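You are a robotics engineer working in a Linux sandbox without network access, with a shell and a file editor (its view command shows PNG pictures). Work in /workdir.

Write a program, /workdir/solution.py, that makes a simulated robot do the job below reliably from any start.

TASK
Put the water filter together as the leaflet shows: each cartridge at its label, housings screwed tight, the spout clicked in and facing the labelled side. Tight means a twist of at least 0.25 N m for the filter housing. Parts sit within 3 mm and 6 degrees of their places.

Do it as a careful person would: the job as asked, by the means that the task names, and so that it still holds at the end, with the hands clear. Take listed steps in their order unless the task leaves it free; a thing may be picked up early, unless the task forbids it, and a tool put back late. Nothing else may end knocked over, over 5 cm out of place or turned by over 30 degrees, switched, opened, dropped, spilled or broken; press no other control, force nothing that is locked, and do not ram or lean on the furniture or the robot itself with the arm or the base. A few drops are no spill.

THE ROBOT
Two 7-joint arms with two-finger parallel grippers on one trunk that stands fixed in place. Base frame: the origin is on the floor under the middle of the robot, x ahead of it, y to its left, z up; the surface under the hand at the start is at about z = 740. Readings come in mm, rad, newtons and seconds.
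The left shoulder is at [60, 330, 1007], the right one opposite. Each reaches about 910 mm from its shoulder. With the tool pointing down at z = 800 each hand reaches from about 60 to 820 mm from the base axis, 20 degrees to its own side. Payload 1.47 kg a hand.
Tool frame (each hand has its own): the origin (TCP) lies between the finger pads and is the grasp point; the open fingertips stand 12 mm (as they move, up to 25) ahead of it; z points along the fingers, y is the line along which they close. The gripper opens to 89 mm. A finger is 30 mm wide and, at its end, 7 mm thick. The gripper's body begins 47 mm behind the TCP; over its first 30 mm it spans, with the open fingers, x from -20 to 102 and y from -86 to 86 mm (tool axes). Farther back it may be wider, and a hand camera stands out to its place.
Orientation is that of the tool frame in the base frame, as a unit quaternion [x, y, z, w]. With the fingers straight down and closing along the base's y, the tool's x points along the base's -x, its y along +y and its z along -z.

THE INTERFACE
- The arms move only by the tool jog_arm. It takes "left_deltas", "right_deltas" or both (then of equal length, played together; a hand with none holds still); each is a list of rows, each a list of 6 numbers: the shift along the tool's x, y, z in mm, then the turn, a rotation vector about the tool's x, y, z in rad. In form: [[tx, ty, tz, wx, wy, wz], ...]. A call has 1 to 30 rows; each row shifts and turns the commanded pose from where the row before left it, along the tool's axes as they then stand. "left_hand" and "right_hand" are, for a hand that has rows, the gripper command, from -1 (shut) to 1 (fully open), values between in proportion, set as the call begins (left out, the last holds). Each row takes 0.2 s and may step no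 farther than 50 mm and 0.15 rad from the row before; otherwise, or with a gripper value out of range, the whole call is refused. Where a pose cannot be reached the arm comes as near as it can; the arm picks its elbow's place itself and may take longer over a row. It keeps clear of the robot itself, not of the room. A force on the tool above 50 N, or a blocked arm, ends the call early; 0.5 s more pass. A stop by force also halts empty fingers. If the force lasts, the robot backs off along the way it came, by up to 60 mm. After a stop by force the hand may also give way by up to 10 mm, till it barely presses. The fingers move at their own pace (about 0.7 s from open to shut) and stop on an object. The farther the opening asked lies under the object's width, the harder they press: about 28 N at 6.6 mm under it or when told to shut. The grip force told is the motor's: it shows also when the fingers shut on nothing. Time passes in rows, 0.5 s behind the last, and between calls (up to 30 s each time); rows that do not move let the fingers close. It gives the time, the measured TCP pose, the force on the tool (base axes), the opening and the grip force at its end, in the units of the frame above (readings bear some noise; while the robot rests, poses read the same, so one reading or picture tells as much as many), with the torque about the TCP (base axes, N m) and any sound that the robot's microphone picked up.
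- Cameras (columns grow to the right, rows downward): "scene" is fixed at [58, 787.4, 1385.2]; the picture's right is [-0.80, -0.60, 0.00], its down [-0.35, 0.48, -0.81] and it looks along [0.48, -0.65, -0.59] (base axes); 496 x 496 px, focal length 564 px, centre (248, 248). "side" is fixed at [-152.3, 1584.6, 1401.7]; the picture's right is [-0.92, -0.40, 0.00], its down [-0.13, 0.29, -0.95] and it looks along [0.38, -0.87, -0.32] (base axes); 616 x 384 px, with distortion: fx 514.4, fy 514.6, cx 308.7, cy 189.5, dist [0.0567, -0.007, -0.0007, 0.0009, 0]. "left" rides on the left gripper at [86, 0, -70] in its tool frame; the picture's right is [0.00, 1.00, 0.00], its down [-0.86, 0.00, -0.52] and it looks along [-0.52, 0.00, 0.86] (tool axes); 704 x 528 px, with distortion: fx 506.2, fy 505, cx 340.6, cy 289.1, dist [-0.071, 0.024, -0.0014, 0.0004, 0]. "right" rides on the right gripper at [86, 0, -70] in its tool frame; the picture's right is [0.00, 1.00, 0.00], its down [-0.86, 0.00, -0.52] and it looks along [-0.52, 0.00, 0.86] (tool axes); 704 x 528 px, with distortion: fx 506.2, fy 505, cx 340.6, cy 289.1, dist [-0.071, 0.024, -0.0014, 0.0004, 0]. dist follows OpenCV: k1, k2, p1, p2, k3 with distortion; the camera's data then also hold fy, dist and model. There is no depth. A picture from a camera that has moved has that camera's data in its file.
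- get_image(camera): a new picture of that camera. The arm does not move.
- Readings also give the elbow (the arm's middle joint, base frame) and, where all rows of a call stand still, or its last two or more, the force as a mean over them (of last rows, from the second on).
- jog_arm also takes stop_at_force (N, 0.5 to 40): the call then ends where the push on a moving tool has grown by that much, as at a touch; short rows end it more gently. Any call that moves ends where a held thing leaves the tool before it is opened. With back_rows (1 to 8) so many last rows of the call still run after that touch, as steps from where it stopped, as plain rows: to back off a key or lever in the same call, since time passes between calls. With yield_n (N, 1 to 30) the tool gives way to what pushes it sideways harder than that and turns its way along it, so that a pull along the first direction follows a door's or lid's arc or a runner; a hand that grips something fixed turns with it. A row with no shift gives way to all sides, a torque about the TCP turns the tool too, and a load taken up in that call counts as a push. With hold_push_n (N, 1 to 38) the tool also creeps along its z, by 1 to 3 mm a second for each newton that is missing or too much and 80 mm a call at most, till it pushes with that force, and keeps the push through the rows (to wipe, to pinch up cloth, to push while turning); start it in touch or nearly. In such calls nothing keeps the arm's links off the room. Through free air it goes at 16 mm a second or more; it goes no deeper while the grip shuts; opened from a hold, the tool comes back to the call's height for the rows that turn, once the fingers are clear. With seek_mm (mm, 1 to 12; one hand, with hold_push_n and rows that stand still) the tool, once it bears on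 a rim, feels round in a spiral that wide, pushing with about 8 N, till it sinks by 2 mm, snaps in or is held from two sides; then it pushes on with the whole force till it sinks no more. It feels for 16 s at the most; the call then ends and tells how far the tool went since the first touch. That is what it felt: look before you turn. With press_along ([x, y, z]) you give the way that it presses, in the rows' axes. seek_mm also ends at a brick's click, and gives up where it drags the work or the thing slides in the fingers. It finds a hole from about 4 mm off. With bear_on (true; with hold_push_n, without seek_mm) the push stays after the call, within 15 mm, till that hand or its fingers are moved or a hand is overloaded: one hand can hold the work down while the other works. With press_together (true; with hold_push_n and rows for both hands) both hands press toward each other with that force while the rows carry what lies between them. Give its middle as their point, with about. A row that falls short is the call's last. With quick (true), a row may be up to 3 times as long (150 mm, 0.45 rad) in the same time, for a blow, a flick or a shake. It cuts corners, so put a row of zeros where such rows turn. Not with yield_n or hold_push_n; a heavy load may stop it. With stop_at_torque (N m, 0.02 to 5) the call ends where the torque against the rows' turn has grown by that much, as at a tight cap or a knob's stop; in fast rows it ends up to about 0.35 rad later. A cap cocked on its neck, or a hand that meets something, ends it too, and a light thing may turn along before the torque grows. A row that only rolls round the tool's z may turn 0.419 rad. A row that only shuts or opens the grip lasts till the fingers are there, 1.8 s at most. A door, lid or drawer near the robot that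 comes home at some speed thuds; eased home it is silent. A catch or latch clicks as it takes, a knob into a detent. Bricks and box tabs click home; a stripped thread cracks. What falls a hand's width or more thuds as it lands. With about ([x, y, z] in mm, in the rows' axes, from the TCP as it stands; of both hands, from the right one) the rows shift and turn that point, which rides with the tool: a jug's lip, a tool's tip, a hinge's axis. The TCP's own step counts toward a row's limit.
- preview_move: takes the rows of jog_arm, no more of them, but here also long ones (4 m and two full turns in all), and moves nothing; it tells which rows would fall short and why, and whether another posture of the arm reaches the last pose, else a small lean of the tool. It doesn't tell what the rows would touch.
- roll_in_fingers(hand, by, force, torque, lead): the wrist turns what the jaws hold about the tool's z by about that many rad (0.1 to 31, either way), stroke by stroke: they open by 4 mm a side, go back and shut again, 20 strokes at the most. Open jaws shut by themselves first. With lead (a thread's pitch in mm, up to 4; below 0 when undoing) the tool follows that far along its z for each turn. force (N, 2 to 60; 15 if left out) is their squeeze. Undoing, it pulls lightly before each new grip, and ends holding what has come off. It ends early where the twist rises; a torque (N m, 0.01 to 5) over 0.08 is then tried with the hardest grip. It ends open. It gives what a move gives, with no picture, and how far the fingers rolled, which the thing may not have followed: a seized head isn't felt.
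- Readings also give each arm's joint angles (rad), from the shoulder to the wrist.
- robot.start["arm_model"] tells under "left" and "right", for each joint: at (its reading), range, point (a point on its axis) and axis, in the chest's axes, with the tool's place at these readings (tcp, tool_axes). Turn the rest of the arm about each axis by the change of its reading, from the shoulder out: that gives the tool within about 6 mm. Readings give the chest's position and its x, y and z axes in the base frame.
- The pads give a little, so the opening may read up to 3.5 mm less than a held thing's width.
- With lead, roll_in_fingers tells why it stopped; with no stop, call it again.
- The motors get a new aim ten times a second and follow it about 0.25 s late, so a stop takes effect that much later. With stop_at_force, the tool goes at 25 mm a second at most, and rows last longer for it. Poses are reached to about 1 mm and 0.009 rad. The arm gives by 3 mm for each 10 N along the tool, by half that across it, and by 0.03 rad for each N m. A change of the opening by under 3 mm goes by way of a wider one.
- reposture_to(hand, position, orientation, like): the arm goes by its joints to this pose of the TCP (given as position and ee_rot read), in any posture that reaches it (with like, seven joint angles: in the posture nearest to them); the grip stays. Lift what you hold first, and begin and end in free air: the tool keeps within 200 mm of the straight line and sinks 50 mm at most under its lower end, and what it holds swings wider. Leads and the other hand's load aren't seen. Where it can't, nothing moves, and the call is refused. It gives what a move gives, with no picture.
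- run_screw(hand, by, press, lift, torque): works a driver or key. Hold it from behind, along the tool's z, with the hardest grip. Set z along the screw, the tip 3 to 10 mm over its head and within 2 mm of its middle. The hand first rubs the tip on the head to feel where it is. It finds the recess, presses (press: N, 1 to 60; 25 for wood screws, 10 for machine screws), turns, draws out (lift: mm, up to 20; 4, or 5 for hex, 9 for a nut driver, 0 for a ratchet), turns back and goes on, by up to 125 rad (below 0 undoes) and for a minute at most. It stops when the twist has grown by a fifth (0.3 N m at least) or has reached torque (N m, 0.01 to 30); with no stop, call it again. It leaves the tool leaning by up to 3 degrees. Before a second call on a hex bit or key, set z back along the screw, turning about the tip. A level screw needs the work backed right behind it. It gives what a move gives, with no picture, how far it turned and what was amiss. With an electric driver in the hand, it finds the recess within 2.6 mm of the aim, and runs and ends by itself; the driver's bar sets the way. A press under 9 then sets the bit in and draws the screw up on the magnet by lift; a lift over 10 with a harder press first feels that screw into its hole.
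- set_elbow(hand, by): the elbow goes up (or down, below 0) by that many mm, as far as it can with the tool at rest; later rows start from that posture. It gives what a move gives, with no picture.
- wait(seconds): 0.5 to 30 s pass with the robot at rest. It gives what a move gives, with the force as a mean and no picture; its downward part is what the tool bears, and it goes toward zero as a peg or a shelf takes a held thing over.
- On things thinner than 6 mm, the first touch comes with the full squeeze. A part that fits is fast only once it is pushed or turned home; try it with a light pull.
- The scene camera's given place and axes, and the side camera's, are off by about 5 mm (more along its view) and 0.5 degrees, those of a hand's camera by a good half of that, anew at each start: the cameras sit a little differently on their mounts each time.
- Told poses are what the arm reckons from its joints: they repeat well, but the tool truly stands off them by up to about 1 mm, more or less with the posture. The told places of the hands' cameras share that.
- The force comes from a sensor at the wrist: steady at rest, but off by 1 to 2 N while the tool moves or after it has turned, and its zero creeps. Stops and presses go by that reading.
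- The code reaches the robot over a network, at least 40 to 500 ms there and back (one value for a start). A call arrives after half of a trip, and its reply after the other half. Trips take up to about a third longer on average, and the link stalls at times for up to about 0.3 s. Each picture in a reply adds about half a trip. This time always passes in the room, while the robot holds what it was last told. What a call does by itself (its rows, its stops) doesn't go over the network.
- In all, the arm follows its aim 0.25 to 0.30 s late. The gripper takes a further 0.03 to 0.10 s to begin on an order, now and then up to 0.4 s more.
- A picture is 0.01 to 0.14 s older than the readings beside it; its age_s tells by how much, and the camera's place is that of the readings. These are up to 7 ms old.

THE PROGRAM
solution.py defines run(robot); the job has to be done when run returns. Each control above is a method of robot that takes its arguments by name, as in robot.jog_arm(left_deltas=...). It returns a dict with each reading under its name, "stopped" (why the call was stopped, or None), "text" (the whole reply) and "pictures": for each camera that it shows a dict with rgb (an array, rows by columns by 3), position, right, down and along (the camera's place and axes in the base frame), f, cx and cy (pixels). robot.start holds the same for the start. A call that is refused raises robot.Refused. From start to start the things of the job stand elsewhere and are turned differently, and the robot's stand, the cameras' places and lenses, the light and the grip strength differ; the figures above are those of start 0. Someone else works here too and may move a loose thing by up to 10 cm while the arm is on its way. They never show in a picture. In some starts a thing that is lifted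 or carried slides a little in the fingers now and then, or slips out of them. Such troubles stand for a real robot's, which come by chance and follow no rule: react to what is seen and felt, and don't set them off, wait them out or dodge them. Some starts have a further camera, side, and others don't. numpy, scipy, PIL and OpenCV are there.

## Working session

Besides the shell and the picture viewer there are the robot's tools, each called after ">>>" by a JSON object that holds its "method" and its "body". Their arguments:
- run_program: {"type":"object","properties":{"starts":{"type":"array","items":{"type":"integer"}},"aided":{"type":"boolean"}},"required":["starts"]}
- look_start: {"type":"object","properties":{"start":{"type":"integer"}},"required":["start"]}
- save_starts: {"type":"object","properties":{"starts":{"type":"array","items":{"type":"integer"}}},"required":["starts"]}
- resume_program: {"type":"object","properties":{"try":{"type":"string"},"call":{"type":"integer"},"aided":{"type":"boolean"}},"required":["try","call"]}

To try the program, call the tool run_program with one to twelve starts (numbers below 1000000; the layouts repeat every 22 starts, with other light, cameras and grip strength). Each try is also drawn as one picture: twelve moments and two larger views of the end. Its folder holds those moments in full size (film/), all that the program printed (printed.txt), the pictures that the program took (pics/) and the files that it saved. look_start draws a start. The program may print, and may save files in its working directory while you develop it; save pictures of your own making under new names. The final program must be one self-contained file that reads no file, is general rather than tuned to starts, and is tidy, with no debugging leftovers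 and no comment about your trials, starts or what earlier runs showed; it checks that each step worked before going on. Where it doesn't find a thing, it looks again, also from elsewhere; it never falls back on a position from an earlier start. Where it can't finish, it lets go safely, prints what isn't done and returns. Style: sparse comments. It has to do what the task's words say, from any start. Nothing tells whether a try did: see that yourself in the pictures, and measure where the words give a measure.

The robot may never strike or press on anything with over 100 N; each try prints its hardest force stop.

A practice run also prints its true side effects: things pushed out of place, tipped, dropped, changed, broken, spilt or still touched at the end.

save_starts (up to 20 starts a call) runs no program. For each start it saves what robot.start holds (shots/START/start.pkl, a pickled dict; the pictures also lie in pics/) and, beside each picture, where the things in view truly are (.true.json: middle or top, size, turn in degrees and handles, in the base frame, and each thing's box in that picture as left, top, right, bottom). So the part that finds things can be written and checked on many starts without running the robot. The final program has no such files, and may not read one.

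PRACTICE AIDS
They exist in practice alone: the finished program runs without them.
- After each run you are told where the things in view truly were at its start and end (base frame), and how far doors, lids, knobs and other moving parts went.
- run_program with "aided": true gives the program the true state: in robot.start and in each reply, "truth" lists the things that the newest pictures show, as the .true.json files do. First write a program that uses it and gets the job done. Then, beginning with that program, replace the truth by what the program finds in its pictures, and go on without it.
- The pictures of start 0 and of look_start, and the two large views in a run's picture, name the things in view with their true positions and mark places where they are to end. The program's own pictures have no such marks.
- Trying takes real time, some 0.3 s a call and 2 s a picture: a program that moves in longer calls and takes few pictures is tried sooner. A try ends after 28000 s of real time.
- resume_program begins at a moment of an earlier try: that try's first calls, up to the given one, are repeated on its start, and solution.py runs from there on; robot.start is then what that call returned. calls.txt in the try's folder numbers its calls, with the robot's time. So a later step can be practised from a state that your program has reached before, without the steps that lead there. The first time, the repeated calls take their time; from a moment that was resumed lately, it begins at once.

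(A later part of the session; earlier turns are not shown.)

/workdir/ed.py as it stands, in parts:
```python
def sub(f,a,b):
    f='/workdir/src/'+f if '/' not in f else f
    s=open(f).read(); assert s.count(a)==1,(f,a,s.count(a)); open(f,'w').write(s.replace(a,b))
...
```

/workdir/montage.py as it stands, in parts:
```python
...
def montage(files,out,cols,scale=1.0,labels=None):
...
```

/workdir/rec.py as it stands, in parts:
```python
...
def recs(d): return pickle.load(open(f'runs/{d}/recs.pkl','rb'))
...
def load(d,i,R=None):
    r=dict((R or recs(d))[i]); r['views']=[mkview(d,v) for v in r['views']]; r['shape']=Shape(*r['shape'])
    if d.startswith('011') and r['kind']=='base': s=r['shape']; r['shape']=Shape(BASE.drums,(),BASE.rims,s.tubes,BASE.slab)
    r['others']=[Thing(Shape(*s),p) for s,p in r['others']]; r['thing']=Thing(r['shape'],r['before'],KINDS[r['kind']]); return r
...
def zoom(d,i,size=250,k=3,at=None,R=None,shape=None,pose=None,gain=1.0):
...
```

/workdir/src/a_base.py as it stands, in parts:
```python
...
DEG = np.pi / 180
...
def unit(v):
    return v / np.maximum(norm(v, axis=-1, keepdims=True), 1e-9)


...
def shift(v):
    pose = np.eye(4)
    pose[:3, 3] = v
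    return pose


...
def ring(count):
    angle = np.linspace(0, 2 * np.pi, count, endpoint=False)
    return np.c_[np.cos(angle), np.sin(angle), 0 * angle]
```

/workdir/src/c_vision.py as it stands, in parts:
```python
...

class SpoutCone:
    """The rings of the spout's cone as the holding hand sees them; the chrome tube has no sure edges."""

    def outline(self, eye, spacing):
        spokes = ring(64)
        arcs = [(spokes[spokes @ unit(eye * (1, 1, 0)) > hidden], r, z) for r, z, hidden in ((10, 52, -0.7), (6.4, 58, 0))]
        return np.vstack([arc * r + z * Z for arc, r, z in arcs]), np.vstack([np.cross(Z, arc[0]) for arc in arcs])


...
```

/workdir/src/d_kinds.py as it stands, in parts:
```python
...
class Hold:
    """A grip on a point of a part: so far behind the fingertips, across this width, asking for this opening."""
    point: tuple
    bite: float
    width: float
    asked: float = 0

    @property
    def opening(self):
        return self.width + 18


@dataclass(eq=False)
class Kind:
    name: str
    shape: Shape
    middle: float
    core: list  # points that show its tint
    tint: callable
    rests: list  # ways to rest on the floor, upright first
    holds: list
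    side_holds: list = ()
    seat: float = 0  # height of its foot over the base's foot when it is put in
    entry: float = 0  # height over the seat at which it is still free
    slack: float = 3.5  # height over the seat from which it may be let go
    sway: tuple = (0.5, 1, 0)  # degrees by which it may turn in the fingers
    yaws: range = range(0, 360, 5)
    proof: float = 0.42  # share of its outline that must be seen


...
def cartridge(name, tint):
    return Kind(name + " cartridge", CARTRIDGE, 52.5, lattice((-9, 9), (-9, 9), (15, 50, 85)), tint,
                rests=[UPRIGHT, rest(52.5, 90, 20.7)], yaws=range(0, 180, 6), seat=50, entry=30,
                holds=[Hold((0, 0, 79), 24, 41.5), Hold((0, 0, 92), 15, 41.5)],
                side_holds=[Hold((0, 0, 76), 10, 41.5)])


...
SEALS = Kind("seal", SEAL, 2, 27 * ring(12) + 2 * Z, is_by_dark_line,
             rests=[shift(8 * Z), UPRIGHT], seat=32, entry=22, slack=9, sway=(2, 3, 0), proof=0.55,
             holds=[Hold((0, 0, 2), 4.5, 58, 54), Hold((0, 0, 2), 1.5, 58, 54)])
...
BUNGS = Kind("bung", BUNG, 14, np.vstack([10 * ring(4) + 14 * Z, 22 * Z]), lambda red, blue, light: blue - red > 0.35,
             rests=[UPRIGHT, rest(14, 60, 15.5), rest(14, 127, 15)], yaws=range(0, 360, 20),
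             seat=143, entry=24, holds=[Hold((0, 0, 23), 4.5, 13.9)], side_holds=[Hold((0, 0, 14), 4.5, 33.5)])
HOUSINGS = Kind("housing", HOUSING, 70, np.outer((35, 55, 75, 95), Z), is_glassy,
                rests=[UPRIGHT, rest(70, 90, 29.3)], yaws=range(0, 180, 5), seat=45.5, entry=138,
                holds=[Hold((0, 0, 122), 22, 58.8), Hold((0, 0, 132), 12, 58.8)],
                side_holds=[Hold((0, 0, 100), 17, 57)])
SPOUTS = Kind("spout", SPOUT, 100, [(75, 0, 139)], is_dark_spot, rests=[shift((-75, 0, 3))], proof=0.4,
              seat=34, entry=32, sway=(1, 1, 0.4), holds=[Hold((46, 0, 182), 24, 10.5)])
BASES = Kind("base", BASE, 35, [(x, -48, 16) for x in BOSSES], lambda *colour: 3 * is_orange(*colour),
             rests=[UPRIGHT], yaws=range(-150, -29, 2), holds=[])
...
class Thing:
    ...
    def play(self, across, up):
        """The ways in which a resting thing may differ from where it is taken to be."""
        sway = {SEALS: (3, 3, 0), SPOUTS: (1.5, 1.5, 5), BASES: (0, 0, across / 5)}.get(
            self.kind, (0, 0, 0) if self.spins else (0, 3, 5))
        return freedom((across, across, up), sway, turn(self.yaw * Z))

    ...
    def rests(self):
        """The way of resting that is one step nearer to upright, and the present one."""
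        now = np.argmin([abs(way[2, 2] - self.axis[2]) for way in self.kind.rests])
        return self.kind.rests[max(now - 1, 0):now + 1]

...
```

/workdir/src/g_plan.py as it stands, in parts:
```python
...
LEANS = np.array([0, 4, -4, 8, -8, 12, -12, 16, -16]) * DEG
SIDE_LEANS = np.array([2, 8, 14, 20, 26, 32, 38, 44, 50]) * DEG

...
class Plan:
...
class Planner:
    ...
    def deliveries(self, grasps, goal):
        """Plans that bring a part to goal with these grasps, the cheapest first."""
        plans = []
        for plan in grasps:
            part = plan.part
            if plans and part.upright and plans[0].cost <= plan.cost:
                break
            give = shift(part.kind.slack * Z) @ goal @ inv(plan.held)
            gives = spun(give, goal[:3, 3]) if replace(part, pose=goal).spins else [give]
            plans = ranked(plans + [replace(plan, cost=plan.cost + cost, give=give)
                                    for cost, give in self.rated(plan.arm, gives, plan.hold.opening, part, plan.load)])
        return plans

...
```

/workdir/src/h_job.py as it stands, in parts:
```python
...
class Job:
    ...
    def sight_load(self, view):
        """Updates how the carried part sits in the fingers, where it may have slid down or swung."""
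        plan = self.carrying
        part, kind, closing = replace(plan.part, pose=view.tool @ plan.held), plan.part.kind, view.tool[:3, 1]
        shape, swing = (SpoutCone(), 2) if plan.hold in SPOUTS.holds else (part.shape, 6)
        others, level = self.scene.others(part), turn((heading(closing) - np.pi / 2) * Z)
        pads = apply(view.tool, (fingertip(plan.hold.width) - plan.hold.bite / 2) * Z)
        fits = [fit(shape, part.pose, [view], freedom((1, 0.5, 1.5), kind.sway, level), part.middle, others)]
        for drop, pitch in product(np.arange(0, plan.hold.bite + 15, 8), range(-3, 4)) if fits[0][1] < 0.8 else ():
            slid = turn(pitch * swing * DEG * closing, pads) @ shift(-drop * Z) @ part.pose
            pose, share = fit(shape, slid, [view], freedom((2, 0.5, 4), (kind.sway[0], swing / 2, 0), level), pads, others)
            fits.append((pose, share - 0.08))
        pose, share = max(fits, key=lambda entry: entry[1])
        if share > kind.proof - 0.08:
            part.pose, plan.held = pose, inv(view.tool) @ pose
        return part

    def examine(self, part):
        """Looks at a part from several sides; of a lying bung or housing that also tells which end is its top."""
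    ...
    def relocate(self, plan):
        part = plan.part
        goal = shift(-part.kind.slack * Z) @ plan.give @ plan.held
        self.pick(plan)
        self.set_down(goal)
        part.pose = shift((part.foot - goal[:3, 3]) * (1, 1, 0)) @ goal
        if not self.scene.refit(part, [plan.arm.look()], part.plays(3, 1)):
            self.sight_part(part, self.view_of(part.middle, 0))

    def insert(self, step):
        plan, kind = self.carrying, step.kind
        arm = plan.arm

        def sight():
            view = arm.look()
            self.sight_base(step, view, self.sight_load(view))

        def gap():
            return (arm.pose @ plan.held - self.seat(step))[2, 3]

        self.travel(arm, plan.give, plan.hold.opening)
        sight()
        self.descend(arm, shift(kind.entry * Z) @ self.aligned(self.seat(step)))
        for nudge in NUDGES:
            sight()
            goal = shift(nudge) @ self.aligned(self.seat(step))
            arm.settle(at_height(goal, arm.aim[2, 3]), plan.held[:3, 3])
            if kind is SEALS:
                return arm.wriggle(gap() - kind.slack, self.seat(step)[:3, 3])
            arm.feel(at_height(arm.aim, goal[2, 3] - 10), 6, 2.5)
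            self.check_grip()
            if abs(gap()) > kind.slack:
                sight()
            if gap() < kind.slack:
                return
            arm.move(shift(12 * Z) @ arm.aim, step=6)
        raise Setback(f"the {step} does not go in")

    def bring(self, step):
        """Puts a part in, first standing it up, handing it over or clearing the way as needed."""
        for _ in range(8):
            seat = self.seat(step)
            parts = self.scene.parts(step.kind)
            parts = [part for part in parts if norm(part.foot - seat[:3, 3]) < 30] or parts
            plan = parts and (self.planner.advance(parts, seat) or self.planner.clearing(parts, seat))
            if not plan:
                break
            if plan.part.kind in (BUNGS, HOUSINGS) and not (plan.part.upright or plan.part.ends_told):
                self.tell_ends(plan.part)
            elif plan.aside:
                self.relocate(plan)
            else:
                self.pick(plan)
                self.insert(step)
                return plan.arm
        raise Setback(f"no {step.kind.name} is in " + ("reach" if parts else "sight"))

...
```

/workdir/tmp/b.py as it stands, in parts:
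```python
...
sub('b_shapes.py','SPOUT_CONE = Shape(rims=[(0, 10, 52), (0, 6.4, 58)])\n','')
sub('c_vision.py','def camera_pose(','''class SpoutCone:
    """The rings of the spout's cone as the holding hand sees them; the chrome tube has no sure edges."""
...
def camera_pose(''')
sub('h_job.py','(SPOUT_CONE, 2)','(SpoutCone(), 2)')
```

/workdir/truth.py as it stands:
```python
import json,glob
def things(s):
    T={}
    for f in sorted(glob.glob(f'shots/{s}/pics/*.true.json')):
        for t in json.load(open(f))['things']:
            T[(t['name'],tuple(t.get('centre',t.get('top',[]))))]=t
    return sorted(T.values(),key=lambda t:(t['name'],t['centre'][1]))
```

```bash
cd /workdir && cat z_debug.py && cat setup.py dry.py e9.py ed.py lg
```

```text
# ---------------------------------------------------------------- DEBUG WRAPPER
import pickle as _pk, time as _tm, sys as _sys, traceback as _tb
np.set_printoptions(precision=1, suppress=True, linewidth=220)
_S = dict(n=0, t=0.0, truth=None, recs=[], log=None, depth=0, wall=999)


def _L(*a):
    print(f"[{_S['n']} {_S['t']:.0f}s]" + ' ' * _S['depth'], *a, file=_S['log'], flush=True)


def _ang(T):
    yaw = heading(T[:3, 1]) - np.pi / 2
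    L = inv(turn(yaw * Z)) @ T
    return f'{T[:3, 3]} {round(yaw / DEG) % 360}/{round(np.arctan2(L[0, 2], -L[2, 2]) / DEG)}'


class _Robot:
    def __init__(s, r):
        s.r, s.start, s.Refused = r, r.start, r.Refused

    def __getattr__(s, name):
        def call(**k):
            _S['n'] += 1
            try:
                out = getattr(s.r, name)(**k)
            except s.Refused as e:
                _L('REFUSED', name, e)
                raise
            _S['t'] = out.get('t', _S['t'])
            if name == 'get_image':
                p = out['pictures'][k['camera']]
                p['n'], p['cam'], p['truth'] = _S['n'], k['camera'], out.get('truth')
            elif name == 'preview_move':
                if 'short' in out['text']: _L('preview', out['text'][:200])
            else:
                h = k.get('hand') or ('left' if 'left_deltas' in k else 'right')
                heard = [l for l in out['text'].split('\n') if 'heard' in l]
                room = out['right_elbow'][1] - _S['job'].scene.wall
                _S['wall'] = min(_S['wall'], room)
                if out['stopped'] or heard or name != 'jog_arm' or h + '_hand' in k and len(k[h + '_deltas']) == 1 or room < 62:
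                    _L('.', name, h[0], out[h + '_position'], 'op', out[h + '_opening'], 'F', out[h + '_contact_force'], 'M', np.array(out[h + '_moment']) * 100,
                       (out['stopped'] or '')[:60], *heard, f'room {room:.0f}' if room < 75 else '',
                       [l for l in out['text'].split('\n') if 'rolled' in l] if name == 'roll_in_fingers' else '')
            return out
        return call


def _trace(cls, name, show=lambda *a, **k: ''):
    f = getattr(cls, name)

    def g(self, *a, **k):
        _L(name, show(self, *a, **k))
        _S['depth'] += 1
        t0 = _tm.process_time()
        try:
            return f(self, *a, **k)
        except Setback as e:
            if not getattr(e, 'told', 0):
                e.told = 1
                _L('SETBACK', e, [f'{x.name}:{x.lineno}' for x in _tb.extract_tb(e.__traceback__) if x.name != 'g'])
            raise
        finally:
            _S['depth'] -= 1
            if _tm.process_time() - t0 > 20: _L('cpu', name, round(_tm.process_time() - t0))
    setattr(cls, name, g)


def _err(thing, pose, truth):
    kind = thing.kind
    if not truth or kind is None: return ''
    c = apply(pose, {SPOUTS: (36, 0, 100.5), BUNGS: (0, 0, 15), HOUSINGS: (0, 0, 72)}.get(kind, (0, 0, kind.middle)))
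    T = [t for t in (truth['things'] if isinstance(truth, dict) else truth) if kind.name.split()[0] in t['name'] and (kind is not HOUSINGS or 'seal' not in t['name'])]
    if not T: return 'no truth'
    t = min(T, key=lambda t: norm(c - t['centre']))
    return f"err {c - t['centre']} tilt {t.get('tilt', 0)}" + (f" yaw {t['yaw']}" if kind in (SPOUTS, BASES) or t.get('tilt', 0) > 10 else '')


_fit, _refit = fit, Scene.refit


def fit(*a, **k):
    _S.setdefault('fits', []).append(_fit(*a, **k))
    if _sys._getframe(1).f_code.co_name == '<genexpr>': _L('end share', round(_S['fits'][-1][1], 2))
    return _S['fits'][-1]


def _vrec(v):
    return dict(pic={k: x for k, x in v.picture.items() if k != 'rgb'}, pose=v.pose, tool=v.tool, opening=v.opening, white=v.white)


def _srec(s):
    return (s.drums, s.sleeves, s.rims, s.tubes, s.slab)


_vinit = View.__init__


def _view(self, picture, pose, tool, opening=None, white=None):
    _vinit(self, picture, pose, tool, opening, white)
    self.opening = opening


View.__init__ = _view


def refit(self, thing, views, play, focus=None, also=(), **k):
    _S['fits'], before = [], thing.pose
    seen = _refit(self, thing, views, play, focus, also, **k)
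    who = [f.name for f in _tb.extract_stack(limit=5)[:-1] if f.name not in ('g', 'track')][-1]
    if k.get('proof') == 0.3: who = 'near'
    if not _S['fits']:
        _L(f"fit#{len(_S['recs'])}", who, thing.kind.name[:4], 'out of sight')
        pose, share = before, 0
    else:
        pose, share = _S['fits'][np.argmax([s - 0.06 * i for i, (_, s) in enumerate(_S['fits'])])]
        at = apply(inv(before), focus) if focus is not None else np.zeros(3)
        _L(f"fit#{len(_S['recs'])}", who, thing.kind.name[:4], 'ok' if seen else 'NO', '/'.join(f'{100 * s:.0f}' for _, s in _S['fits']), 'mv', apply(pose, at) - apply(before, at),
           f'tilt {np.degrees(np.arccos(min(1, pose[2, 2]))):.1f}', f'yaw {Thing(None, pose).yaw / DEG:.1f}' if not Thing(None, pose, thing.kind).spins else '',
           _err(thing, pose, views[-1].picture['truth']))
    _S['recs'].append(dict(kind=thing.kind.name, shape=_srec(thing.shape), before=before, after=pose, share=share, play=play[0], plays=play, focus=focus, who=who, seen=seen,
                           others=[(_srec(o.shape), o.pose) for o in self.others(thing) + list(also)], views=[_vrec(v) for v in views]))
    return seen


Scene.refit = refit
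_find = Scene.find


def find(self, kind, views, count):
    t0 = _tm.process_time()
    found = _find(self, kind, views, count)
    truth = [t for v in views for t in (v.picture['truth'] or [])]
    if count:
        _L('find', kind.name, f'{len(found)}/{count}', f'{_tm.process_time() - t0:.0f}s', *[f"{t.middle}{'' if t.upright else '~'} {_err(t, t.pose, truth)};" for t in found])
    if kind is BUNGS: _S['recs'].append(dict(survey=[_vrec(v) for v in views], base=self.base.pose, shape=_srec(self.base.shape), board=self.board.pose))
    return found


Scene.find = find
for _n in 'survey', 'free_hands', 'release', 'set_down', 'look_for_base':
    _trace(Job, _n)
for _n in 'perform', 'insert', 'tighten', 'in_place':
    _trace(Job, _n, lambda s, step, *a, **k: step)
_trace(Job, 'examine', lambda s, p: p.kind.name)
_trace(Planner, 'clearing', lambda *a, **k: '')
_trace(Job, 'pick', lambda s, p: f'{p.part.kind.name} {p.arm.name} cost {p.cost:.1f} take {_ang(p.take)} give {_ang(p.give) if p.give is not None else None}')
_jinit = Job.__init__


def _job(self, robot):
    _S['job'] = self
    _jinit(self, robot)


Job.__init__ = _job
_run = run


def run(robot):
    _S['log'] = open('log.txt', 'w')
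    try:
        _run(_Robot(robot))
    finally:
        _pk.dump(_S['recs'], open('recs.pkl', 'wb'))
        print('t', round(_S['t']), 'cpu', round(_tm.process_time()), 'calls', _S['n'], 'wall', round(_S['wall']))
from dry import *
def setup(n,upto):
    r=Fake(n%22); job=Job(r); r.arms={a.name:a for a in job.arms}; r.notes=set(); sc=job.scene
    T=[t for k in (n%22,n%22+22) if k<40 for t in things(k)]
    by=[t for t in T if t['name']=='filter base'][0]['centre'][1]
    sc.base=Thing(BASE,shift((593,by,748))@turn(-np.pi/2*Z),BASES); sc.board=Thing(BOARD,shift((613,by,740))@turn(-np.pi/2*Z))
    for t in truth_things(T):
        if all(norm(t.middle-o.middle)>10 for o in sc.loose): sc.loose.append(t)
    for st in job.steps[:upto]:
        c=[t for t in sc.parts(st.kind) if t.upright] or sc.parts(st.kind)
        sc.loose.remove(c[0]); job.record(st,st.kind.seat)
    for a in job.arms: a.unwind(); a.cruise(job.planner.parking(a))
    return r,job,sc
def blind(job):
    sc=job.scene
    Arm.look=lambda s:None; Arm.calibrate=lambda s,v:v; sc.refit=job.sight_part=lambda *a,**k:True
    job.sight_load=lambda v:None; job.in_place=lambda step,*a:job.record(step,step.kind.seat) or True; job.check_grip=lambda:None
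    def tell(part):
        for b in (90,180,270): job.view_of(part.middle,part.yaw+b*DEG)
        part.ends_told=True
    job.tell_ends=tell; job.click=lambda:None
def verbose(r):
    oj=r.jog_arm; import traceback
    def jog(**k):
        Q=[]; op=r.put; r.put=lambda h,q:(Q.append(q),op(h,q))
        out=oj(**k); r.put=op; h='left' if 'left_deltas' in k else 'right'
        if len(Q)>6: print(h[0],'>'.join(f.name for f in traceback.extract_stack()[-6:-2]),ang(r.arms[h].chain(Q[-1])[0]),out[h+'_position'].round(),'q',Q[-1].round(1),'minq6',np.min(Q,0)[5].round(2))
        return out
    r.jog_arm=jog
"""planner dry run: kinematic robot, perfect vision"""
import dev,sys
from dev import *
from truth import things
def truth_things(T):
    out=[]
    for t in T:
        c=np.array(t['centre'],float); n=t['name']
        kind={'housing seal':SEALS,'sediment cartridge':SEDIMENT,'carbon cartridge':CARBON,'mineral cartridge':MINERAL,'cartridge bung':BUNGS,'filter housing':HOUSINGS,'filter spout':SPOUTS}.get(n)
        if not kind: continue
        if kind is SPOUTS: pose=shift((c[0],c[1],751.5))@turn((t['yaw']-90)*DEG*Z)@shift(-36*X)
        else:
            tilt=t.get('tilt',0); tilt=tilt if tilt>10 else 0
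            pose=shift(c)@turn((t['yaw']+(90 if kind is not BUNGS else 0))*DEG*Z)@turn(tilt*DEG*Y)@shift(-{SEALS:2,BUNGS:15,HOUSINGS:72}.get(kind,52.5)*Z)
            if not tilt: pose[:3,:3]=np.eye(3)
            else: pose[2,3]+=0.7
        out.append(Thing(kind.shape,pose,kind))
    return out
class Fake:
    class Refused(Exception): pass
    def __init__(s,n):
        s.start=pickle.load(open(f'shots/{n}/start.pkl','rb')); s.r=dict(s.start); s.wallmin=999; s.rep=0; s.t=0
    def put(s,h,q):
        a=s.arms[h]; T,_,e=a.chain(q)
        s.r=dict(s.r); s.r[h+'_joint angles']=q; s.r[h+'_position']=T[:3,3]; s.r[h+'_ee_rot']=Rotation.from_matrix(T[:3,:3]).as_quat(); s.r['stopped']=None
        rg=np.array(s.start['arm_model'][h]['range'])
        if ((q<rg[:,0])|(q>rg[:,1])).any(): s.notes.add(f'LIMIT{h[0]}{np.argmax((q<rg[:,0])|(q>rg[:,1]))+1}')
        if q[5]<0.2: s.notes.add('FLIP')
        s.wallmin=min(s.wallmin,e[1]-a.scene.wall)
    def jog_arm(s,**k):
        h='left' if 'left_deltas' in k else 'right'; a=s.arms[h]; q=np.array(s.r[h+'_joint angles']); g=a.aim
        for row in k[h+'_deltas']:
            assert norm(row[:3])<=50 and (norm(row[3:])<=0.15 or norm(row[:5])==0),row
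            g=g@shift(row[:3])@turn(row[3:]); q=a.follow(a.follow(q,g),g); s.put(h,q); s.t+=0.2
            if norm((a.chain(q)[0]-g)[:3,3])>5: s.notes.add('SHORT')
        s.t+=0.7
        if h+'_hand' in k: s.r[h+'_opening']=(k[h+'_hand']+1)*OPEN/2
        return s.r
    def reposture_to(s,hand,like,**k): s.put(hand,np.array(like)); s.rep+=1; return s.r
    def preview_move(s,**k): return dict(text='ok')
    def roll_in_fingers(s,**k): return dict(s.r,stopped='torque asked for')
def ang(T):
    yaw=heading(T[:3,1])-np.pi/2; L=inv(turn(yaw*Z))@T
    return f'{round(yaw/DEG)%360}/{round(np.arctan2(L[0,2],-L[2,2])/DEG)}'
if __name__=='__main__':
  for n in map(int,sys.argv[1:]):
    r=Fake(n%22); job=Job(r); r.arms={a.name:a for a in job.arms}; r.notes=set(); sc=job.scene
    T=[t for k in (n%22,n%22+22) if k<40 for t in things(k)]; T=list({(t['name'],tuple(np.round(np.array(t['centre'])/8))):t for t in T}.values())
    by=[t for t in T if t['name']=='filter base'][0]['centre'][1]
    sc.base=Thing(BASE,shift((593,by,748))@turn(-np.pi/2*Z),BASES); sc.board=Thing(BOARD,shift((613,by,740))@turn(-np.pi/2*Z))
    sc.loose=[]
    for t in truth_things(T):
        if all(norm(t.middle-o.middle)>10 for o in sc.loose): sc.loose.append(t)
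    rng=np.random.default_rng(n)
    for t in sc.loose if n>=22 else ():
        if t.kind not in (SEALS,SPOUTS) and rng.random()<0.5:
            was=t.pose; t.pose=shift(np.r_[rng.uniform(-70,70,2),0])@was; t.pose=shift((sc.floor(t.middle[None])-sc.floor(was[None,:3,3]))*Z)@t.pose
            if min(o.distance(t.skin).min() for o in sc.others(t))<20 or t.middle[0]>740 or (t.middle[0]>660 and abs(t.middle[1]-by)<170): t.pose=was
    Arm.look=lambda s:None; Arm.calibrate=lambda s,v:v; sc.refit=job.sight_part=lambda *a,**k:True
    job.sight_load=lambda v:None; job.in_place=lambda step,*a:job.record(step,step.kind.seat) or True; job.check_grip=lambda:None
    def tell(part):
        for b in (90,180,270): job.view_of(part.middle,part.yaw+b*DEG)
        part.ends_told=True
    job.tell_ends=tell; job.click=lambda:None
    op=job.pick; out=[]
    def pick(plan):
        out.append(f"{plan.part.kind.name[:3]}{'' if plan.part.upright else '~'}:{plan.arm.name[0]}{plan.cost:.0f}"+(f"({ang(plan.take)}>{ang(plan.give)})" if plan.cost>5 or not plan.part.upright else '')); op(plan)
    job.pick=pick
    t0=time.time(); nl=len(sc.loose)
    try:
        [a.unwind() for a in job.arms]; job.look_around(VIEWPOINTS[0])
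        for step in job.steps:
            job.perform(step)
            if r.notes: out.append('!'+','.join(r.notes)); r.notes=set()
        job.free_hands()
    except Setback as e: out.append('FAIL '+str(e))
    print(n,by,nl,*out,'| wall',round(r.wallmin),'rep',r.rep,'cpu',round(time.time()-t0),flush=True)


def preset(robot, by, upto):
    job = Job(robot); sc = job.scene
    sc.base = Thing(BASE, shift((593, by, 748)) @ turn(-np.pi / 2 * Z), BASES)
    sc.board = Thing(BOARD, shift((613, by, 740)) @ turn(-np.pi / 2 * Z))
    for st in job.steps[:upto]:
        job.record(st, st.kind.seat - 9 * (st.kind is HOUSINGS)); job.todo.pop(0)
    job.labels = [SEDIMENT, CARBON, MINERAL]
    return job
def sub(f,a,b):
    f='/workdir/src/'+f if '/' not in f else f
    s=open(f).read(); assert s.count(a)==1,(f,a,s.count(a)); open(f,'w').write(s.replace(a,b))
def cut(f,start,end,new):
    f='/workdir/src/'+f if '/' not in f else f
    s=open(f).read(); assert s.count(start)==1,(f,start,s.count(start)); i=s.index(start); j=s.index(end,i+1) if end else len(s); open(f,'w').write(s[:i]+new+s[j:])
#!/bin/bash
# lg run from to : compact log between call numbers
awk -v a=${2:-0} -v b=${3:-99999} '{n=substr($1,2)+0; if(n>=a&&n<=b)print}' /workdir/runs/$1/log.txt | sed -E 's/stopped in row ([0-9]+) \([a-z]+ hand\): the force.*changed/STOP\1/; s/ +/ /g; s/\[ /[/g; s/ \]/]/g; s/jog_arm //; s/, /,/g; s/ tilt 0(\.0)?( |$)/ /g; s/sight_//; s/\. /  /g; s/ +/ /g; s/^\[([0-9]+) ([0-9]+s)\]/\1/' | cut -c1-${4:-170}
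```

```bash
cd /workdir && cat > tmp/a.py <<'EOF'
from ed import *
sub('h_job.py','''            if plan.part.kind in (BUNGS, HOUSINGS) and not (plan.part.upright or plan.part.ends_told):
                self.tell_ends(plan.part)
''','''            if plan.part.doubtful:
                self.examine(plan.part)
''')
sub('d_kinds.py','''    @property
    def yaw(self):
''','''    @property
    def doubtful(self):
        """Whether views from above are not enough to tell how it rests."""
        return not self.examined and (self.kind is SPOUTS or self.kind in (BUNGS, HOUSINGS) and not self.upright)

    @property
    def yaw(self):
''')
sub('d_kinds.py','''        sway = {SEALS: (3, 3, 0), SPOUTS: (1.5, 1.5, 5), BASES: (0, 0, across / 5)}.get(
            self.kind, (0, 0, 0) if self.spins else (0, 3, 5))
''','''        sways = {SEALS: (3, 3, 0), SPOUTS: (0.4, 0.4, 2) if self.examined else (1.5, 1.5, 5), BASES: (0, 0, across / 5)}
        sway = sways.get(self.kind, (0, 0, 0) if self.spins else (0, 3, 5))
''')
sub('d_kinds.py','''    slack: float = 3.5  # height over the seat from which it may be let go
''','''    slack: float = 0  # height over the seat under which it cannot miss any more
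    drop: float = 0  # height over the seat at which it is let go
''')
sub('d_kinds.py','seat=50, entry=30,','seat=50, entry=30, slack=10,')
sub('d_kinds.py','entry=22, slack=9,','entry=22, drop=9,')
sub('d_kinds.py','''             seat=143, entry=24, holds=[Hold((0, 0, 23), 4.5, 13.9)], side_holds=[Hold((0, 0, 14), 4.5, 33.5)])''',
'''             seat=143, entry=24, slack=6,
             holds=[Hold((0, 0, 23), 4.5, 13.9)], side_holds=[Hold((0, 0, 14), 4.5, 33.5)])''')
sub('d_kinds.py','seat=45.5, entry=138,','seat=45.5, entry=138, slack=60,')
sub('d_kinds.py','seat=34, entry=32, sway','seat=34, entry=32, slack=12, sway')
sub('g_plan.py','give = shift(part.kind.slack * Z)','give = shift(part.kind.drop * Z)')
sub('h_job.py','goal = shift(-part.kind.slack * Z)','goal = shift(-part.kind.drop * Z)')
sub('h_job.py','gap() - kind.slack,','gap() - kind.drop,')
sub('h_job.py','if abs(gap()) > kind.slack:','if abs(gap()) > 3.5:')
sub('g_plan.py','SIDE_LEANS = np.array([2, 8, 14, 20, 26, 32, 38, 44, 50]) * DEG','SIDE_LEANS = np.arange(-22, 51, 6) * DEG')
EOF
./py tmp/a.py; sed -i 's/ends_told/examined/; s/tell_ends/examine/' dry.py setup.py; cat loadtest.py; cat rec.py; cat dev.py; ls runs; ./lg 015_start2 380 520 200 | cut -c1-200 | tail -70
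```

```text
from rec import *
import sys,types
def test(d,i,R):
    r=load(d,i,R); v=r['views'][0]; kind=KINDS[r['kind']]
    part=Thing(kind.shape,r['before'],kind); held=inv(v.tool)@r['before']
    hold=(kind.holds if held[2,2]<-0.9 else kind.side_holds)[0]
    job=types.SimpleNamespace(carrying=Plan(0,None,part,hold,held,None),scene=types.SimpleNamespace(others=lambda p:r['others']))
    S=[]; of=dev.fit; dev.fit=lambda *a:(S.append(of(*a)),S[-1])[1]
    t0=time.time(); p=Job.sight_load(job,v); dev.fit=of
    off={SPOUTS:(36,0,100.5),BUNGS:(0,0,15),HOUSINGS:(0,0,72)}.get(kind,(0,0,kind.middle))
    t=min((t for t in v.picture['truth'] if kind.name.split()[0] in t['name']),key=lambda t:norm(t['centre']-p.middle))
    print(d[4:],i,kind.name[:4],f'{S[0][1]:.2f} {max(s for _,s in S):.2f}','old',apply(r['after'],off)-t['centre'],'new',apply(p.pose,off)-t['centre'],f'tilt {np.degrees(np.arccos(p.axis[2])):.1f}/{t.get("tilt")} {time.time()-t0:.1f}s')
for d in sys.argv[2:]:
    R=recs(d); n=0
    for i,r in enumerate(R):
        if r.get('who')=='sight_load' and r['kind'][:3] in sys.argv[1] and r['share']<0.85:
            n+=r['kind']=='spout'
            if n<7 or n%6==0: test(d,i,R)
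import dev,cv2,montage
from dev import *
KINDS={k.name:k for k in (SEALS,SEDIMENT,CARBON,MINERAL,BUNGS,HOUSINGS,SPOUTS,BASES)}
def recs(d): return pickle.load(open(f'runs/{d}/recs.pkl','rb'))
def picfile(d,n):
    import glob
    calls=[int(l.split()[0]) for l in open(f'runs/{d}/calls.txt') if 'get_image' in l]
    files=sorted((f for f in glob.glob(f'runs/{d}/pics/*.png') if '/000_' not in f),key=lambda f:int(f.split('/')[-1].split('_')[0]))
    if len(files)<len(calls):
        last=int(open(f'runs/{d}/printed.txt').read().split('calls')[-1].split()[0]); n+=len(open(f'runs/{d}/calls.txt').readlines())-last; calls=calls[-len(files):]
    return files[calls.index(n)]
def mkview(d,r):
    p=dict(r['pic']); p['rgb']=cv2.imread(picfile(d,p['n']))[...,::-1]
    return View(p,r['pose'],r['tool'],r['opening'],r['white'])
def load(d,i,R=None):
    r=dict((R or recs(d))[i]); r['views']=[mkview(d,v) for v in r['views']]; r['shape']=Shape(*r['shape'])
    if d.startswith('011') and r['kind']=='base': s=r['shape']; r['shape']=Shape(BASE.drums,(),BASE.rims,s.tubes,BASE.slab)
    r['others']=[Thing(Shape(*s),p) for s,p in r['others']]; r['thing']=Thing(r['shape'],r['before'],KINDS[r['kind']]); return r
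def refit(r,play=None,pose=None):
    t=r['thing']; return dev.fit(t.shape,t.pose if pose is None else pose,r['views'],r['play'] if play is None else play,t.middle if r['focus'] is None else r['focus'],r['others'],r['focus'])
def crop(v,I,r,size=260):
    c=v.project(r['focus'] if r['focus'] is not None else apply(r['after'],r['thing'].kind.middle*Z)).astype(int)
    x,y=np.clip(c[0]-size//2,0,704-size),np.clip(c[1]-size//2,0,528-size); return I[y:y+size,x:x+size]
def show(items,cols=3,scale=0.7,size=None,over=True):
    ims=[]
    for d,i in items:
        r=load(d,i); v=r['views'][-1]; I=draw(v,[(r['shape'],r['after'])] if over else [])
        ims.append(crop(v,I,r,size) if size else I)
    montage.montage(ims,'tmp/m.png',cols,scale,[str(i) for _,i in items])
if __name__=='__main__':
    import sys; show([(sys.argv[1],int(i)) for i in sys.argv[2:]])
def zoom(d,i,size=250,k=3,at=None,R=None,shape=None,pose=None,gain=1.0):
    r=load(d,i,R); v=r['views'][0]; pose=r['after'] if pose is None else pose
    c=v.project(apply(pose,at) if at is not None else r['focus']+20*Z if r['focus'] is not None else apply(pose,r['thing'].kind.middle*Z)).astype(int)
    x,y=np.clip(c[0]-size//2,0,704-size),np.clip(c[1]-size//2,0,528-size)
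    I=(v.rgb[y:y+size,x:x+size,::-1]*gain).clip(0,255).astype(np.uint8)
    I=cv2.resize(I,None,fx=k,fy=k,interpolation=cv2.INTER_CUBIC)
    for p in v.trace(shape or r['shape'],pose,2,r['others'])[1]:
        if v.open[v.index(p)]: q=(p-(x,y)+0.5)*k-0.5; cv2.circle(I,(int(q[0]*16),int(q[1]*16)),16,(0,0,255),-1,cv2.LINE_AA,4)
    cv2.putText(I,str(i),(5,20),0,0.7,(0,255,255),2)
    return I
import glob as _g
for _f in sorted(_g.glob('/workdir/src/[a-y]_*.py')): exec(compile(open(_f).read(),_f,'exec'))
import pickle, time
np.set_printoptions(precision=1, suppress=True, linewidth=200)
def draw(view, items, img=None):
    I = view.rgb[..., ::-1].astype(np.uint8).copy() if img is None else img
    for shape, pose, *c in items:
        for p in view.trace(shape, pose, 3)[1]:
            cv2.circle(I, (int(p[0] * 16), int(p[1] * 16)), 12, c[0] if c else (0, 0, 255), -1, cv2.LINE_AA, 4)
    return I
003_start0
004_start14
005_start2
006_start2
007_start1
007_start13
007_start19
007_start20
007_start21
007_start6
008_start7
009_start1
009_start20
009_start21
010_start13
010_start19
010_start21
011_start20
011_start7
012_start20
012_start5
012_start7
013_start20
013_start3
013_start5
014_start2
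014_start3
014_start8
015_start0
015_start14
015_start2
016_start0
017_start2
018_start0
386 fit#133 load spou ok 63/64/63 mv [1 0.3 -0.3] tilt 0.6 yaw -179.5 err [-7.3 0.3 -14.6] yaw -91.0
386 fit#134 base base ok 74/75 mv [0.2 -0.1 0.2] yaw -89.4 err [-1 1 0.3] yaw -90.0
388 fit#135 load spou ok 59/60/62 mv [0.2 -0.1 -0.] tilt 0.7 yaw -179.5 err [-6.6 0.4 -14.8] yaw -91.0
388 fit#136 base base ok 71/71 mv [-0.2 0.1 -0.1] yaw -89.4 err [-1.1 1.1 0.2] yaw -90.0
390 r [552.9,-106.2,976.5] op 12.0 F [0.0,0.4,0.3] M [-6 3 1.] STOP9 
391 fit#137 load spou ok 61/61/61 mv [-0.9 -0.7 -0.2] tilt 0.1 yaw -179.6 err [-7.7 0.7 -14.7] tilt 1 yaw -91.0
391 fit#138 base base ok 75/74 mv [-0.1 0.4 0.1] yaw -89.4 err [-1.2 1.5 0.2] yaw -90.0
393 fit#139 load spou ok 60/57/57 mv [-0 -0 -0.1] tilt 0.1 yaw -179.6 err [-7.4 -0.1 -14.2] tilt 1 yaw -91.0
393 fit#140 base base ok 75/75 mv [-0 -0.5 -0.2] yaw -89.5 err [-1 1 0.] yaw -90.0
395 r [551.2,-108.5,976.5] op 12.0 F [-0.3,0.0,0.0] M [1 -1 1.] STOP9 
396 fit#141 load spou ok 61/60/59 mv [-0.2 -0.1 -0.1] tilt 0.1 yaw -179.1 err [-7.5 -0.1 -15.] tilt 1 yaw -90.0
396 fit#142 base base ok 68/68 mv [0.1 0 0.1] yaw -89.5 err [-0.9 1.1 0.1] yaw -90.0
398 fit#143 load spou ok 59/57/57 mv [-0.2 -0.1 -0.] tilt 0.1 yaw -179.1 err [-8.2 -0.1 -14.9] tilt 1 yaw -90.0
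398 fit#144 base base ok 67/67 mv [-0.3 0.1 -0.] yaw -89.6 err [-1.1 1.1 0.1] yaw -90.0
401 r [553.8,-108.9,976.9] op 12.0 F [0.0,-0.1,0.1] M [1 1 0.] STOP9 
402 fit#145 load spou ok 62/61/64 mv [-0.9 -0.1 -0.1] tilt 0.4 yaw -179.6 err [-7.6 0.5 -14.5] tilt 1 yaw -91.0
402 fit#146 base base ok 69/70 mv [0.4 -0.2 0.1] yaw -89.5 err [-0.8 0.9 0.2] yaw -90.0
404 fit#147 load spou ok 59/60/57 mv [-0 -0.1 -0.1] tilt 0.4 yaw -179.6 err [-7.7 0.5 -14.3] tilt 1 yaw -91.0
404 fit#148 base base ok 68/67 mv [-0 0 0.] yaw -89.5 err [-0.8 0.9 0.2] yaw -90.0
408 r [556.6,-107.3,976.7] op 12.0 F [-0.3,0.3,0.3] M [-3 -1 0.] STOP9 
409 fit#149 load spou ok 60/62/61 mv [-0.6 -0.2 -0.1] tilt 0.1 yaw -179.2 err [-7.4 0 -14.4] tilt 1 yaw -90.0
409 fit#150 base base ok 74/75 mv [-0.2 0.1 0.1] yaw -89.5 err [-1 1 0.3] yaw -90.0
411 fit#151 load spou ok 58/57/58 mv [-0.6 -0 0.] tilt 0.4 yaw -179.2 err [-7.5 -0.1 -14.3] tilt 1 yaw -90.0
411 fit#152 base base ok 60/61 mv [0.1 -0.2 -0.1] yaw -89.6 err [-0.8 0.9 0.2] yaw -90.0
413 r [554.2,-105.8,976.5] op 12.0 F [-0.1,0.2,0.2] M [-3 3 0.] STOP9 
414 fit#153 load spou ok 60/60/59 mv [-0.6 -0.4 -0.] tilt 0.2 yaw -179.7 err [-7.6 0.9 -14.5] tilt 1 yaw -91.0
414 fit#154 base base ok 65/65 mv [-0.2 0.4 -0.] yaw -89.6 err [-1 1.3 0.2] yaw -90.0
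416 fit#155 load spou ok 59/59/66 mv [-0 -0.1 -0.1] tilt 0.2 yaw -179.7 err [-7.2 0.7 -14.7] tilt 1 yaw -91.0
416 fit#156 base base ok 68/67 mv [0.2 -0.3 -0.1] yaw -89.6 err [-0.8 1 0.1] yaw -90.0
419 r [551.1,-105.7,976.3] op 12.0 F [-0.2,0.4,0.2] M [-7 2 0.] STOP9 
420 fit#157 load spou ok 60/59/63 mv [-0.5 -0.7 -0.1] tilt 0.3 yaw -179.2 err [-7.3 0.4 -14.9] tilt 1 yaw -90.0
420 fit#158 base base ok 74/75 mv [-0.1 0 -0.] yaw -89.5 err [-1 1 0.1] yaw -90.0
422 fit#159 load spou ok 58/58/56 mv [-0.2 -0.1 -0.1] tilt 0.2 yaw -179.2 err [-7.1 0.3 -14.5] tilt 1 yaw -90.0
422 fit#160 base base ok 76/76 mv [0.1 0.1 -0.2] yaw -89.6 err [-0.8 1.1 -0.1] yaw -90.0
425 r [550.5,-106.6,976.6] op 12.0 F [0.0,-0.1,0.4] M [1 1 0.] STOP9 
426 fit#161 load spou ok 58/58/58 mv [-0.6 0 -0.1] tilt 0.1 yaw -179.7 err [-7.5 0.5 -14.6] tilt 1 yaw -91.0
426 fit#162 base base ok 73/72 mv [-0.2 -0.1 0.2] yaw -89.5 err [-1.1 1 0.1] yaw -90.0
428 fit#163 load spou ok 57/56/57 mv [-0 -0.1 -0.] tilt 0.1 yaw -179.7 err [-7.8 -0.3 -14.3] tilt 1 yaw -91.0
428 fit#164 base base ok 68/68 mv [0.1 0.1 -0.] yaw -89.6 err [-0.9 1.1 0.1] yaw -90.0
431 r [553.0,-110.0,976.5] op 11.5 F [0.0,0.4,-0.1] M [-4 4 2.] STOP9 
432 fit#165 load spou ok 60/61/61 mv [-0.3 0.2 -0.1] tilt 0.1 yaw -179.7 err [-7.2 0.2 -14.5] tilt 1 yaw -91.0
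432 fit#166 base base ok 66/66 mv [0 -0.3 0.1] yaw -89.5 err [-0.9 0.8 0.3] yaw -90.0
434 fit#167 load spou ok 57/59/59 mv [-0.3 -0.2 -0.1] tilt 0.1 yaw -179.6 err [-7.7 0.2 -15.] tilt 1 yaw -91.0
434 fit#168 base base ok 66/65 mv [0.3 0.3 -0.1] yaw -89.6 err [-0.6 1.1 0.2] yaw -90.0
438 r [556.0,-109.8,976.8] op 11.5 F [-0.3,0.0,0.5] M [4 3 1.] STOP9 
439 fit#169 load spou ok 61/63/61 mv [0 -0 -0.1] tilt 0.1 yaw -179.2 err [-7.6 0.3 -14.3] tilt 1 yaw -91.0
439 fit#170 base base ok 65/65 mv [-0.4 0.1 0.1] yaw -89.5 err [-1.1 1.3 0.3] yaw -90.0
440 SETBACK the spout does not go in ['insert:1461']
440 cpu insert 22
440 cpu perform 23
440 free_hands 
440 set_down 
443 fit#171 load spou ok 65/70/73 mv [1.2 -1.9 -0.1] tilt 3.2 yaw -246.4 err [-2.1 5.6 -15.1] tilt 1 yaw -158.0
446 fit#172 load spou ok 66/65/72 mv [0.1 -0.4 0.2] tilt 2.9 yaw -246.3 err [-2.9 5.2 -15.2] tilt 1 yaw -158.0
448 r [706.9,-281.2,944.4] op 11.5 F [-0.4,0.3,0.2] M [2 -1 0.] stopped in row 12 (right hand): the force on the tool change 
448 release 
449 r [706.1,-281.7,944.3] op 24.4 F [-0.1,-0.1,0.1] M [1 -2 1.] 
451 l [340.3,449.7,1091.8] op 88.3 F [-0.8,1.1,-0.2] M [-20 -12 6.] 
453 r [706.2,-281.3,1008.8] op 36.4 F [-0.1,0.0,-0.1] M [2 -1 0.] 
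454 survey 
476 fit#173 survey base ok 65/65 mv [-0.1 0.3 -0.3] yaw -89.7 no truth
476 fit#174 survey spou NO 14/18 mv [2.9 -0.7 -0.] tilt 2.2 yaw -244.4 err [4.5 -81.8 103.1] tilt 92 yaw 96.0
476 find spout 1/1 26s [623.3 -637.7 843.] err [-90.1 -394.2 87.8] tilt 92 yaw 96.0;
476 cpu survey 35
476 perform spout
476 clearing 
476 SETBACK no spout is in reach ['perform:1516','bring:1480']
476 free_hands 
477 l [340.5,450.5,1091.7] op 88.3 F [-0.9,0.9,-0.3] M [-16 -13 5.] 
479 r [398.6,-235.1,1088.8] op 88.8 F [0.4,0.3,0.2] M [-4 7 2.] 
```

```bash
cd /workdir && cat > tmp/a.py <<'EOF'
from ed import *
sub('c_vision.py','''    """The rings of the spout's cone as the holding hand sees them; the chrome tube has no sure edges."""

    def outline(self, eye, spacing):
        spokes = ring(64)
        arcs = [(spokes[spokes @ unit(eye * (1, 1, 0)) > hidden], r, z) for r, z, hidden in ((10, 52, -0.7), (6.4, 58, 0))]
''','''    """The rings of the spout's body as the holding hand sees them; the chrome tube has no sure edges."""

    RINGS = ((10, 52, -0.7), (6.4, 58, 0), (10, 22, 0.2))

    def outline(self, eye, spacing):
        spokes = ring(64)
        arcs = [(spokes[spokes @ unit(eye * (1, 1, 0)) > hidden], r, z) for r, z, hidden in self.RINGS]
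''')
sub('h_job.py','''range(-3, 4)) if fits[0][1] < 0.8 else ():''','''range(-3, 4)):''')
sub('h_job.py','''fits.append((pose, share - 0.08))''','''fits.append((pose, share - 0.08 - 0.002 * drop))''')
sub('h_job.py','''if share > kind.proof - 0.08:''','''if share > kind.proof - 0.12:''')
EOF
./py tmp/a.py; sed -i 's/SpoutCone/SpoutBody/' src/*.py; sed -i "s/ and r\['share'\]<0.85//" loadtest.py; ./py loadtest.py spo 015_start2 015_start0 012_start5 2>&1 | cut -c1-150
```

```text
start2 121 spou 0.45 0.70 old [ -5.5   0.5 -11.3] new [-2.1  1.  -8.9] tilt 2.6/2 1.3s
start2 123 spou 0.54 0.81 old [ -5.5   0.8 -11.1] new [-2.6  1.  -7.6] tilt 3.2/1 1.2s
start2 125 spou 0.54 0.83 old [ -6.6   0.2 -11.4] new [-3.2  0.3 -8. ] tilt 3.4/1 1.2s
start2 127 spou 0.42 0.81 old [ -7.4  -0.  -11.4] new [-4.1 -0.  -8.3] tilt 4.0/1 1.2s
start2 129 spou 0.47 0.82 old [ -7.1   0.6 -11.7] new [-3.8  0.7 -8.8] tilt 3.4/0 1.2s
start2 131 spou 0.41 0.77 old [ -7.6   0.5 -12.2] new [ -3.9   0.5 -11.2] tilt 2.3/0 1.2s
start2 143 spou 0.52 0.71 old [ -8.2  -0.1 -14.9] new [ -5.2   0.  -13.4] tilt 2.1/1 1.2s
start2 155 spou 0.42 0.76 old [ -7.2   0.7 -14.7] new [ -4.4   0.6 -13.4] tilt 1.8/1 1.2s
start2 167 spou 0.57 0.73 old [ -7.7   0.2 -15. ] new [ -4.9   0.4 -13.5] tilt 2.2/1 1.0s
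start0 131 spou 0.67 0.69 old [-2.7  0.5 -2.2] new [-2.7  0.5 -2.2] tilt 0.2/2 1.1s
start0 133 spou 0.76 0.76 old [-2.7  0.1 -6.3] new [-1.5  0.3 -2.8] tilt 0.3/2 1.1s
start0 135 spou 0.70 0.92 old [-2.8  0.4 -6.7] new [ -0.6   0.4 -37.8] tilt 2.0/1 0.8s
start5 150 spou 0.47 0.75 old [-3.3 -0.2 -4. ] new [-2.7 -0.1 -8.7] tilt 0.8/1 1.3s
start5 152 spou 0.71 0.79 old [-5.1 -0.5 -5.3] new [-3.   0.1 -4.3] tilt 0.0/2 1.2s
```

```bash
cd /workdir && cat > tmp/a.py <<'EOF'
from rec import *
import types
ims=[]
for d,i in ('015_start0',135),('012_start5',150),('015_start2',131):
    R=recs(d); r=load(d,i,R); v=r['views'][0]; kind=SPOUTS
    part=Thing(kind.shape,r['before'],kind); held=inv(v.tool)@r['before']
    job=types.SimpleNamespace(carrying=Plan(0,None,part,kind.holds[0],held,None),scene=types.SimpleNamespace(others=lambda p:r['others']))
    p=Job.sight_load(job,v)
    ims.append(zoom(d,i,140,4,at=(0,0,52),R=R,shape=SpoutBody(),pose=p.pose))
montage.montage(ims,'tmp/m.png',3,0.9,['']*3)
EOF
./py tmp/a.py
```

```text
(no output)
```

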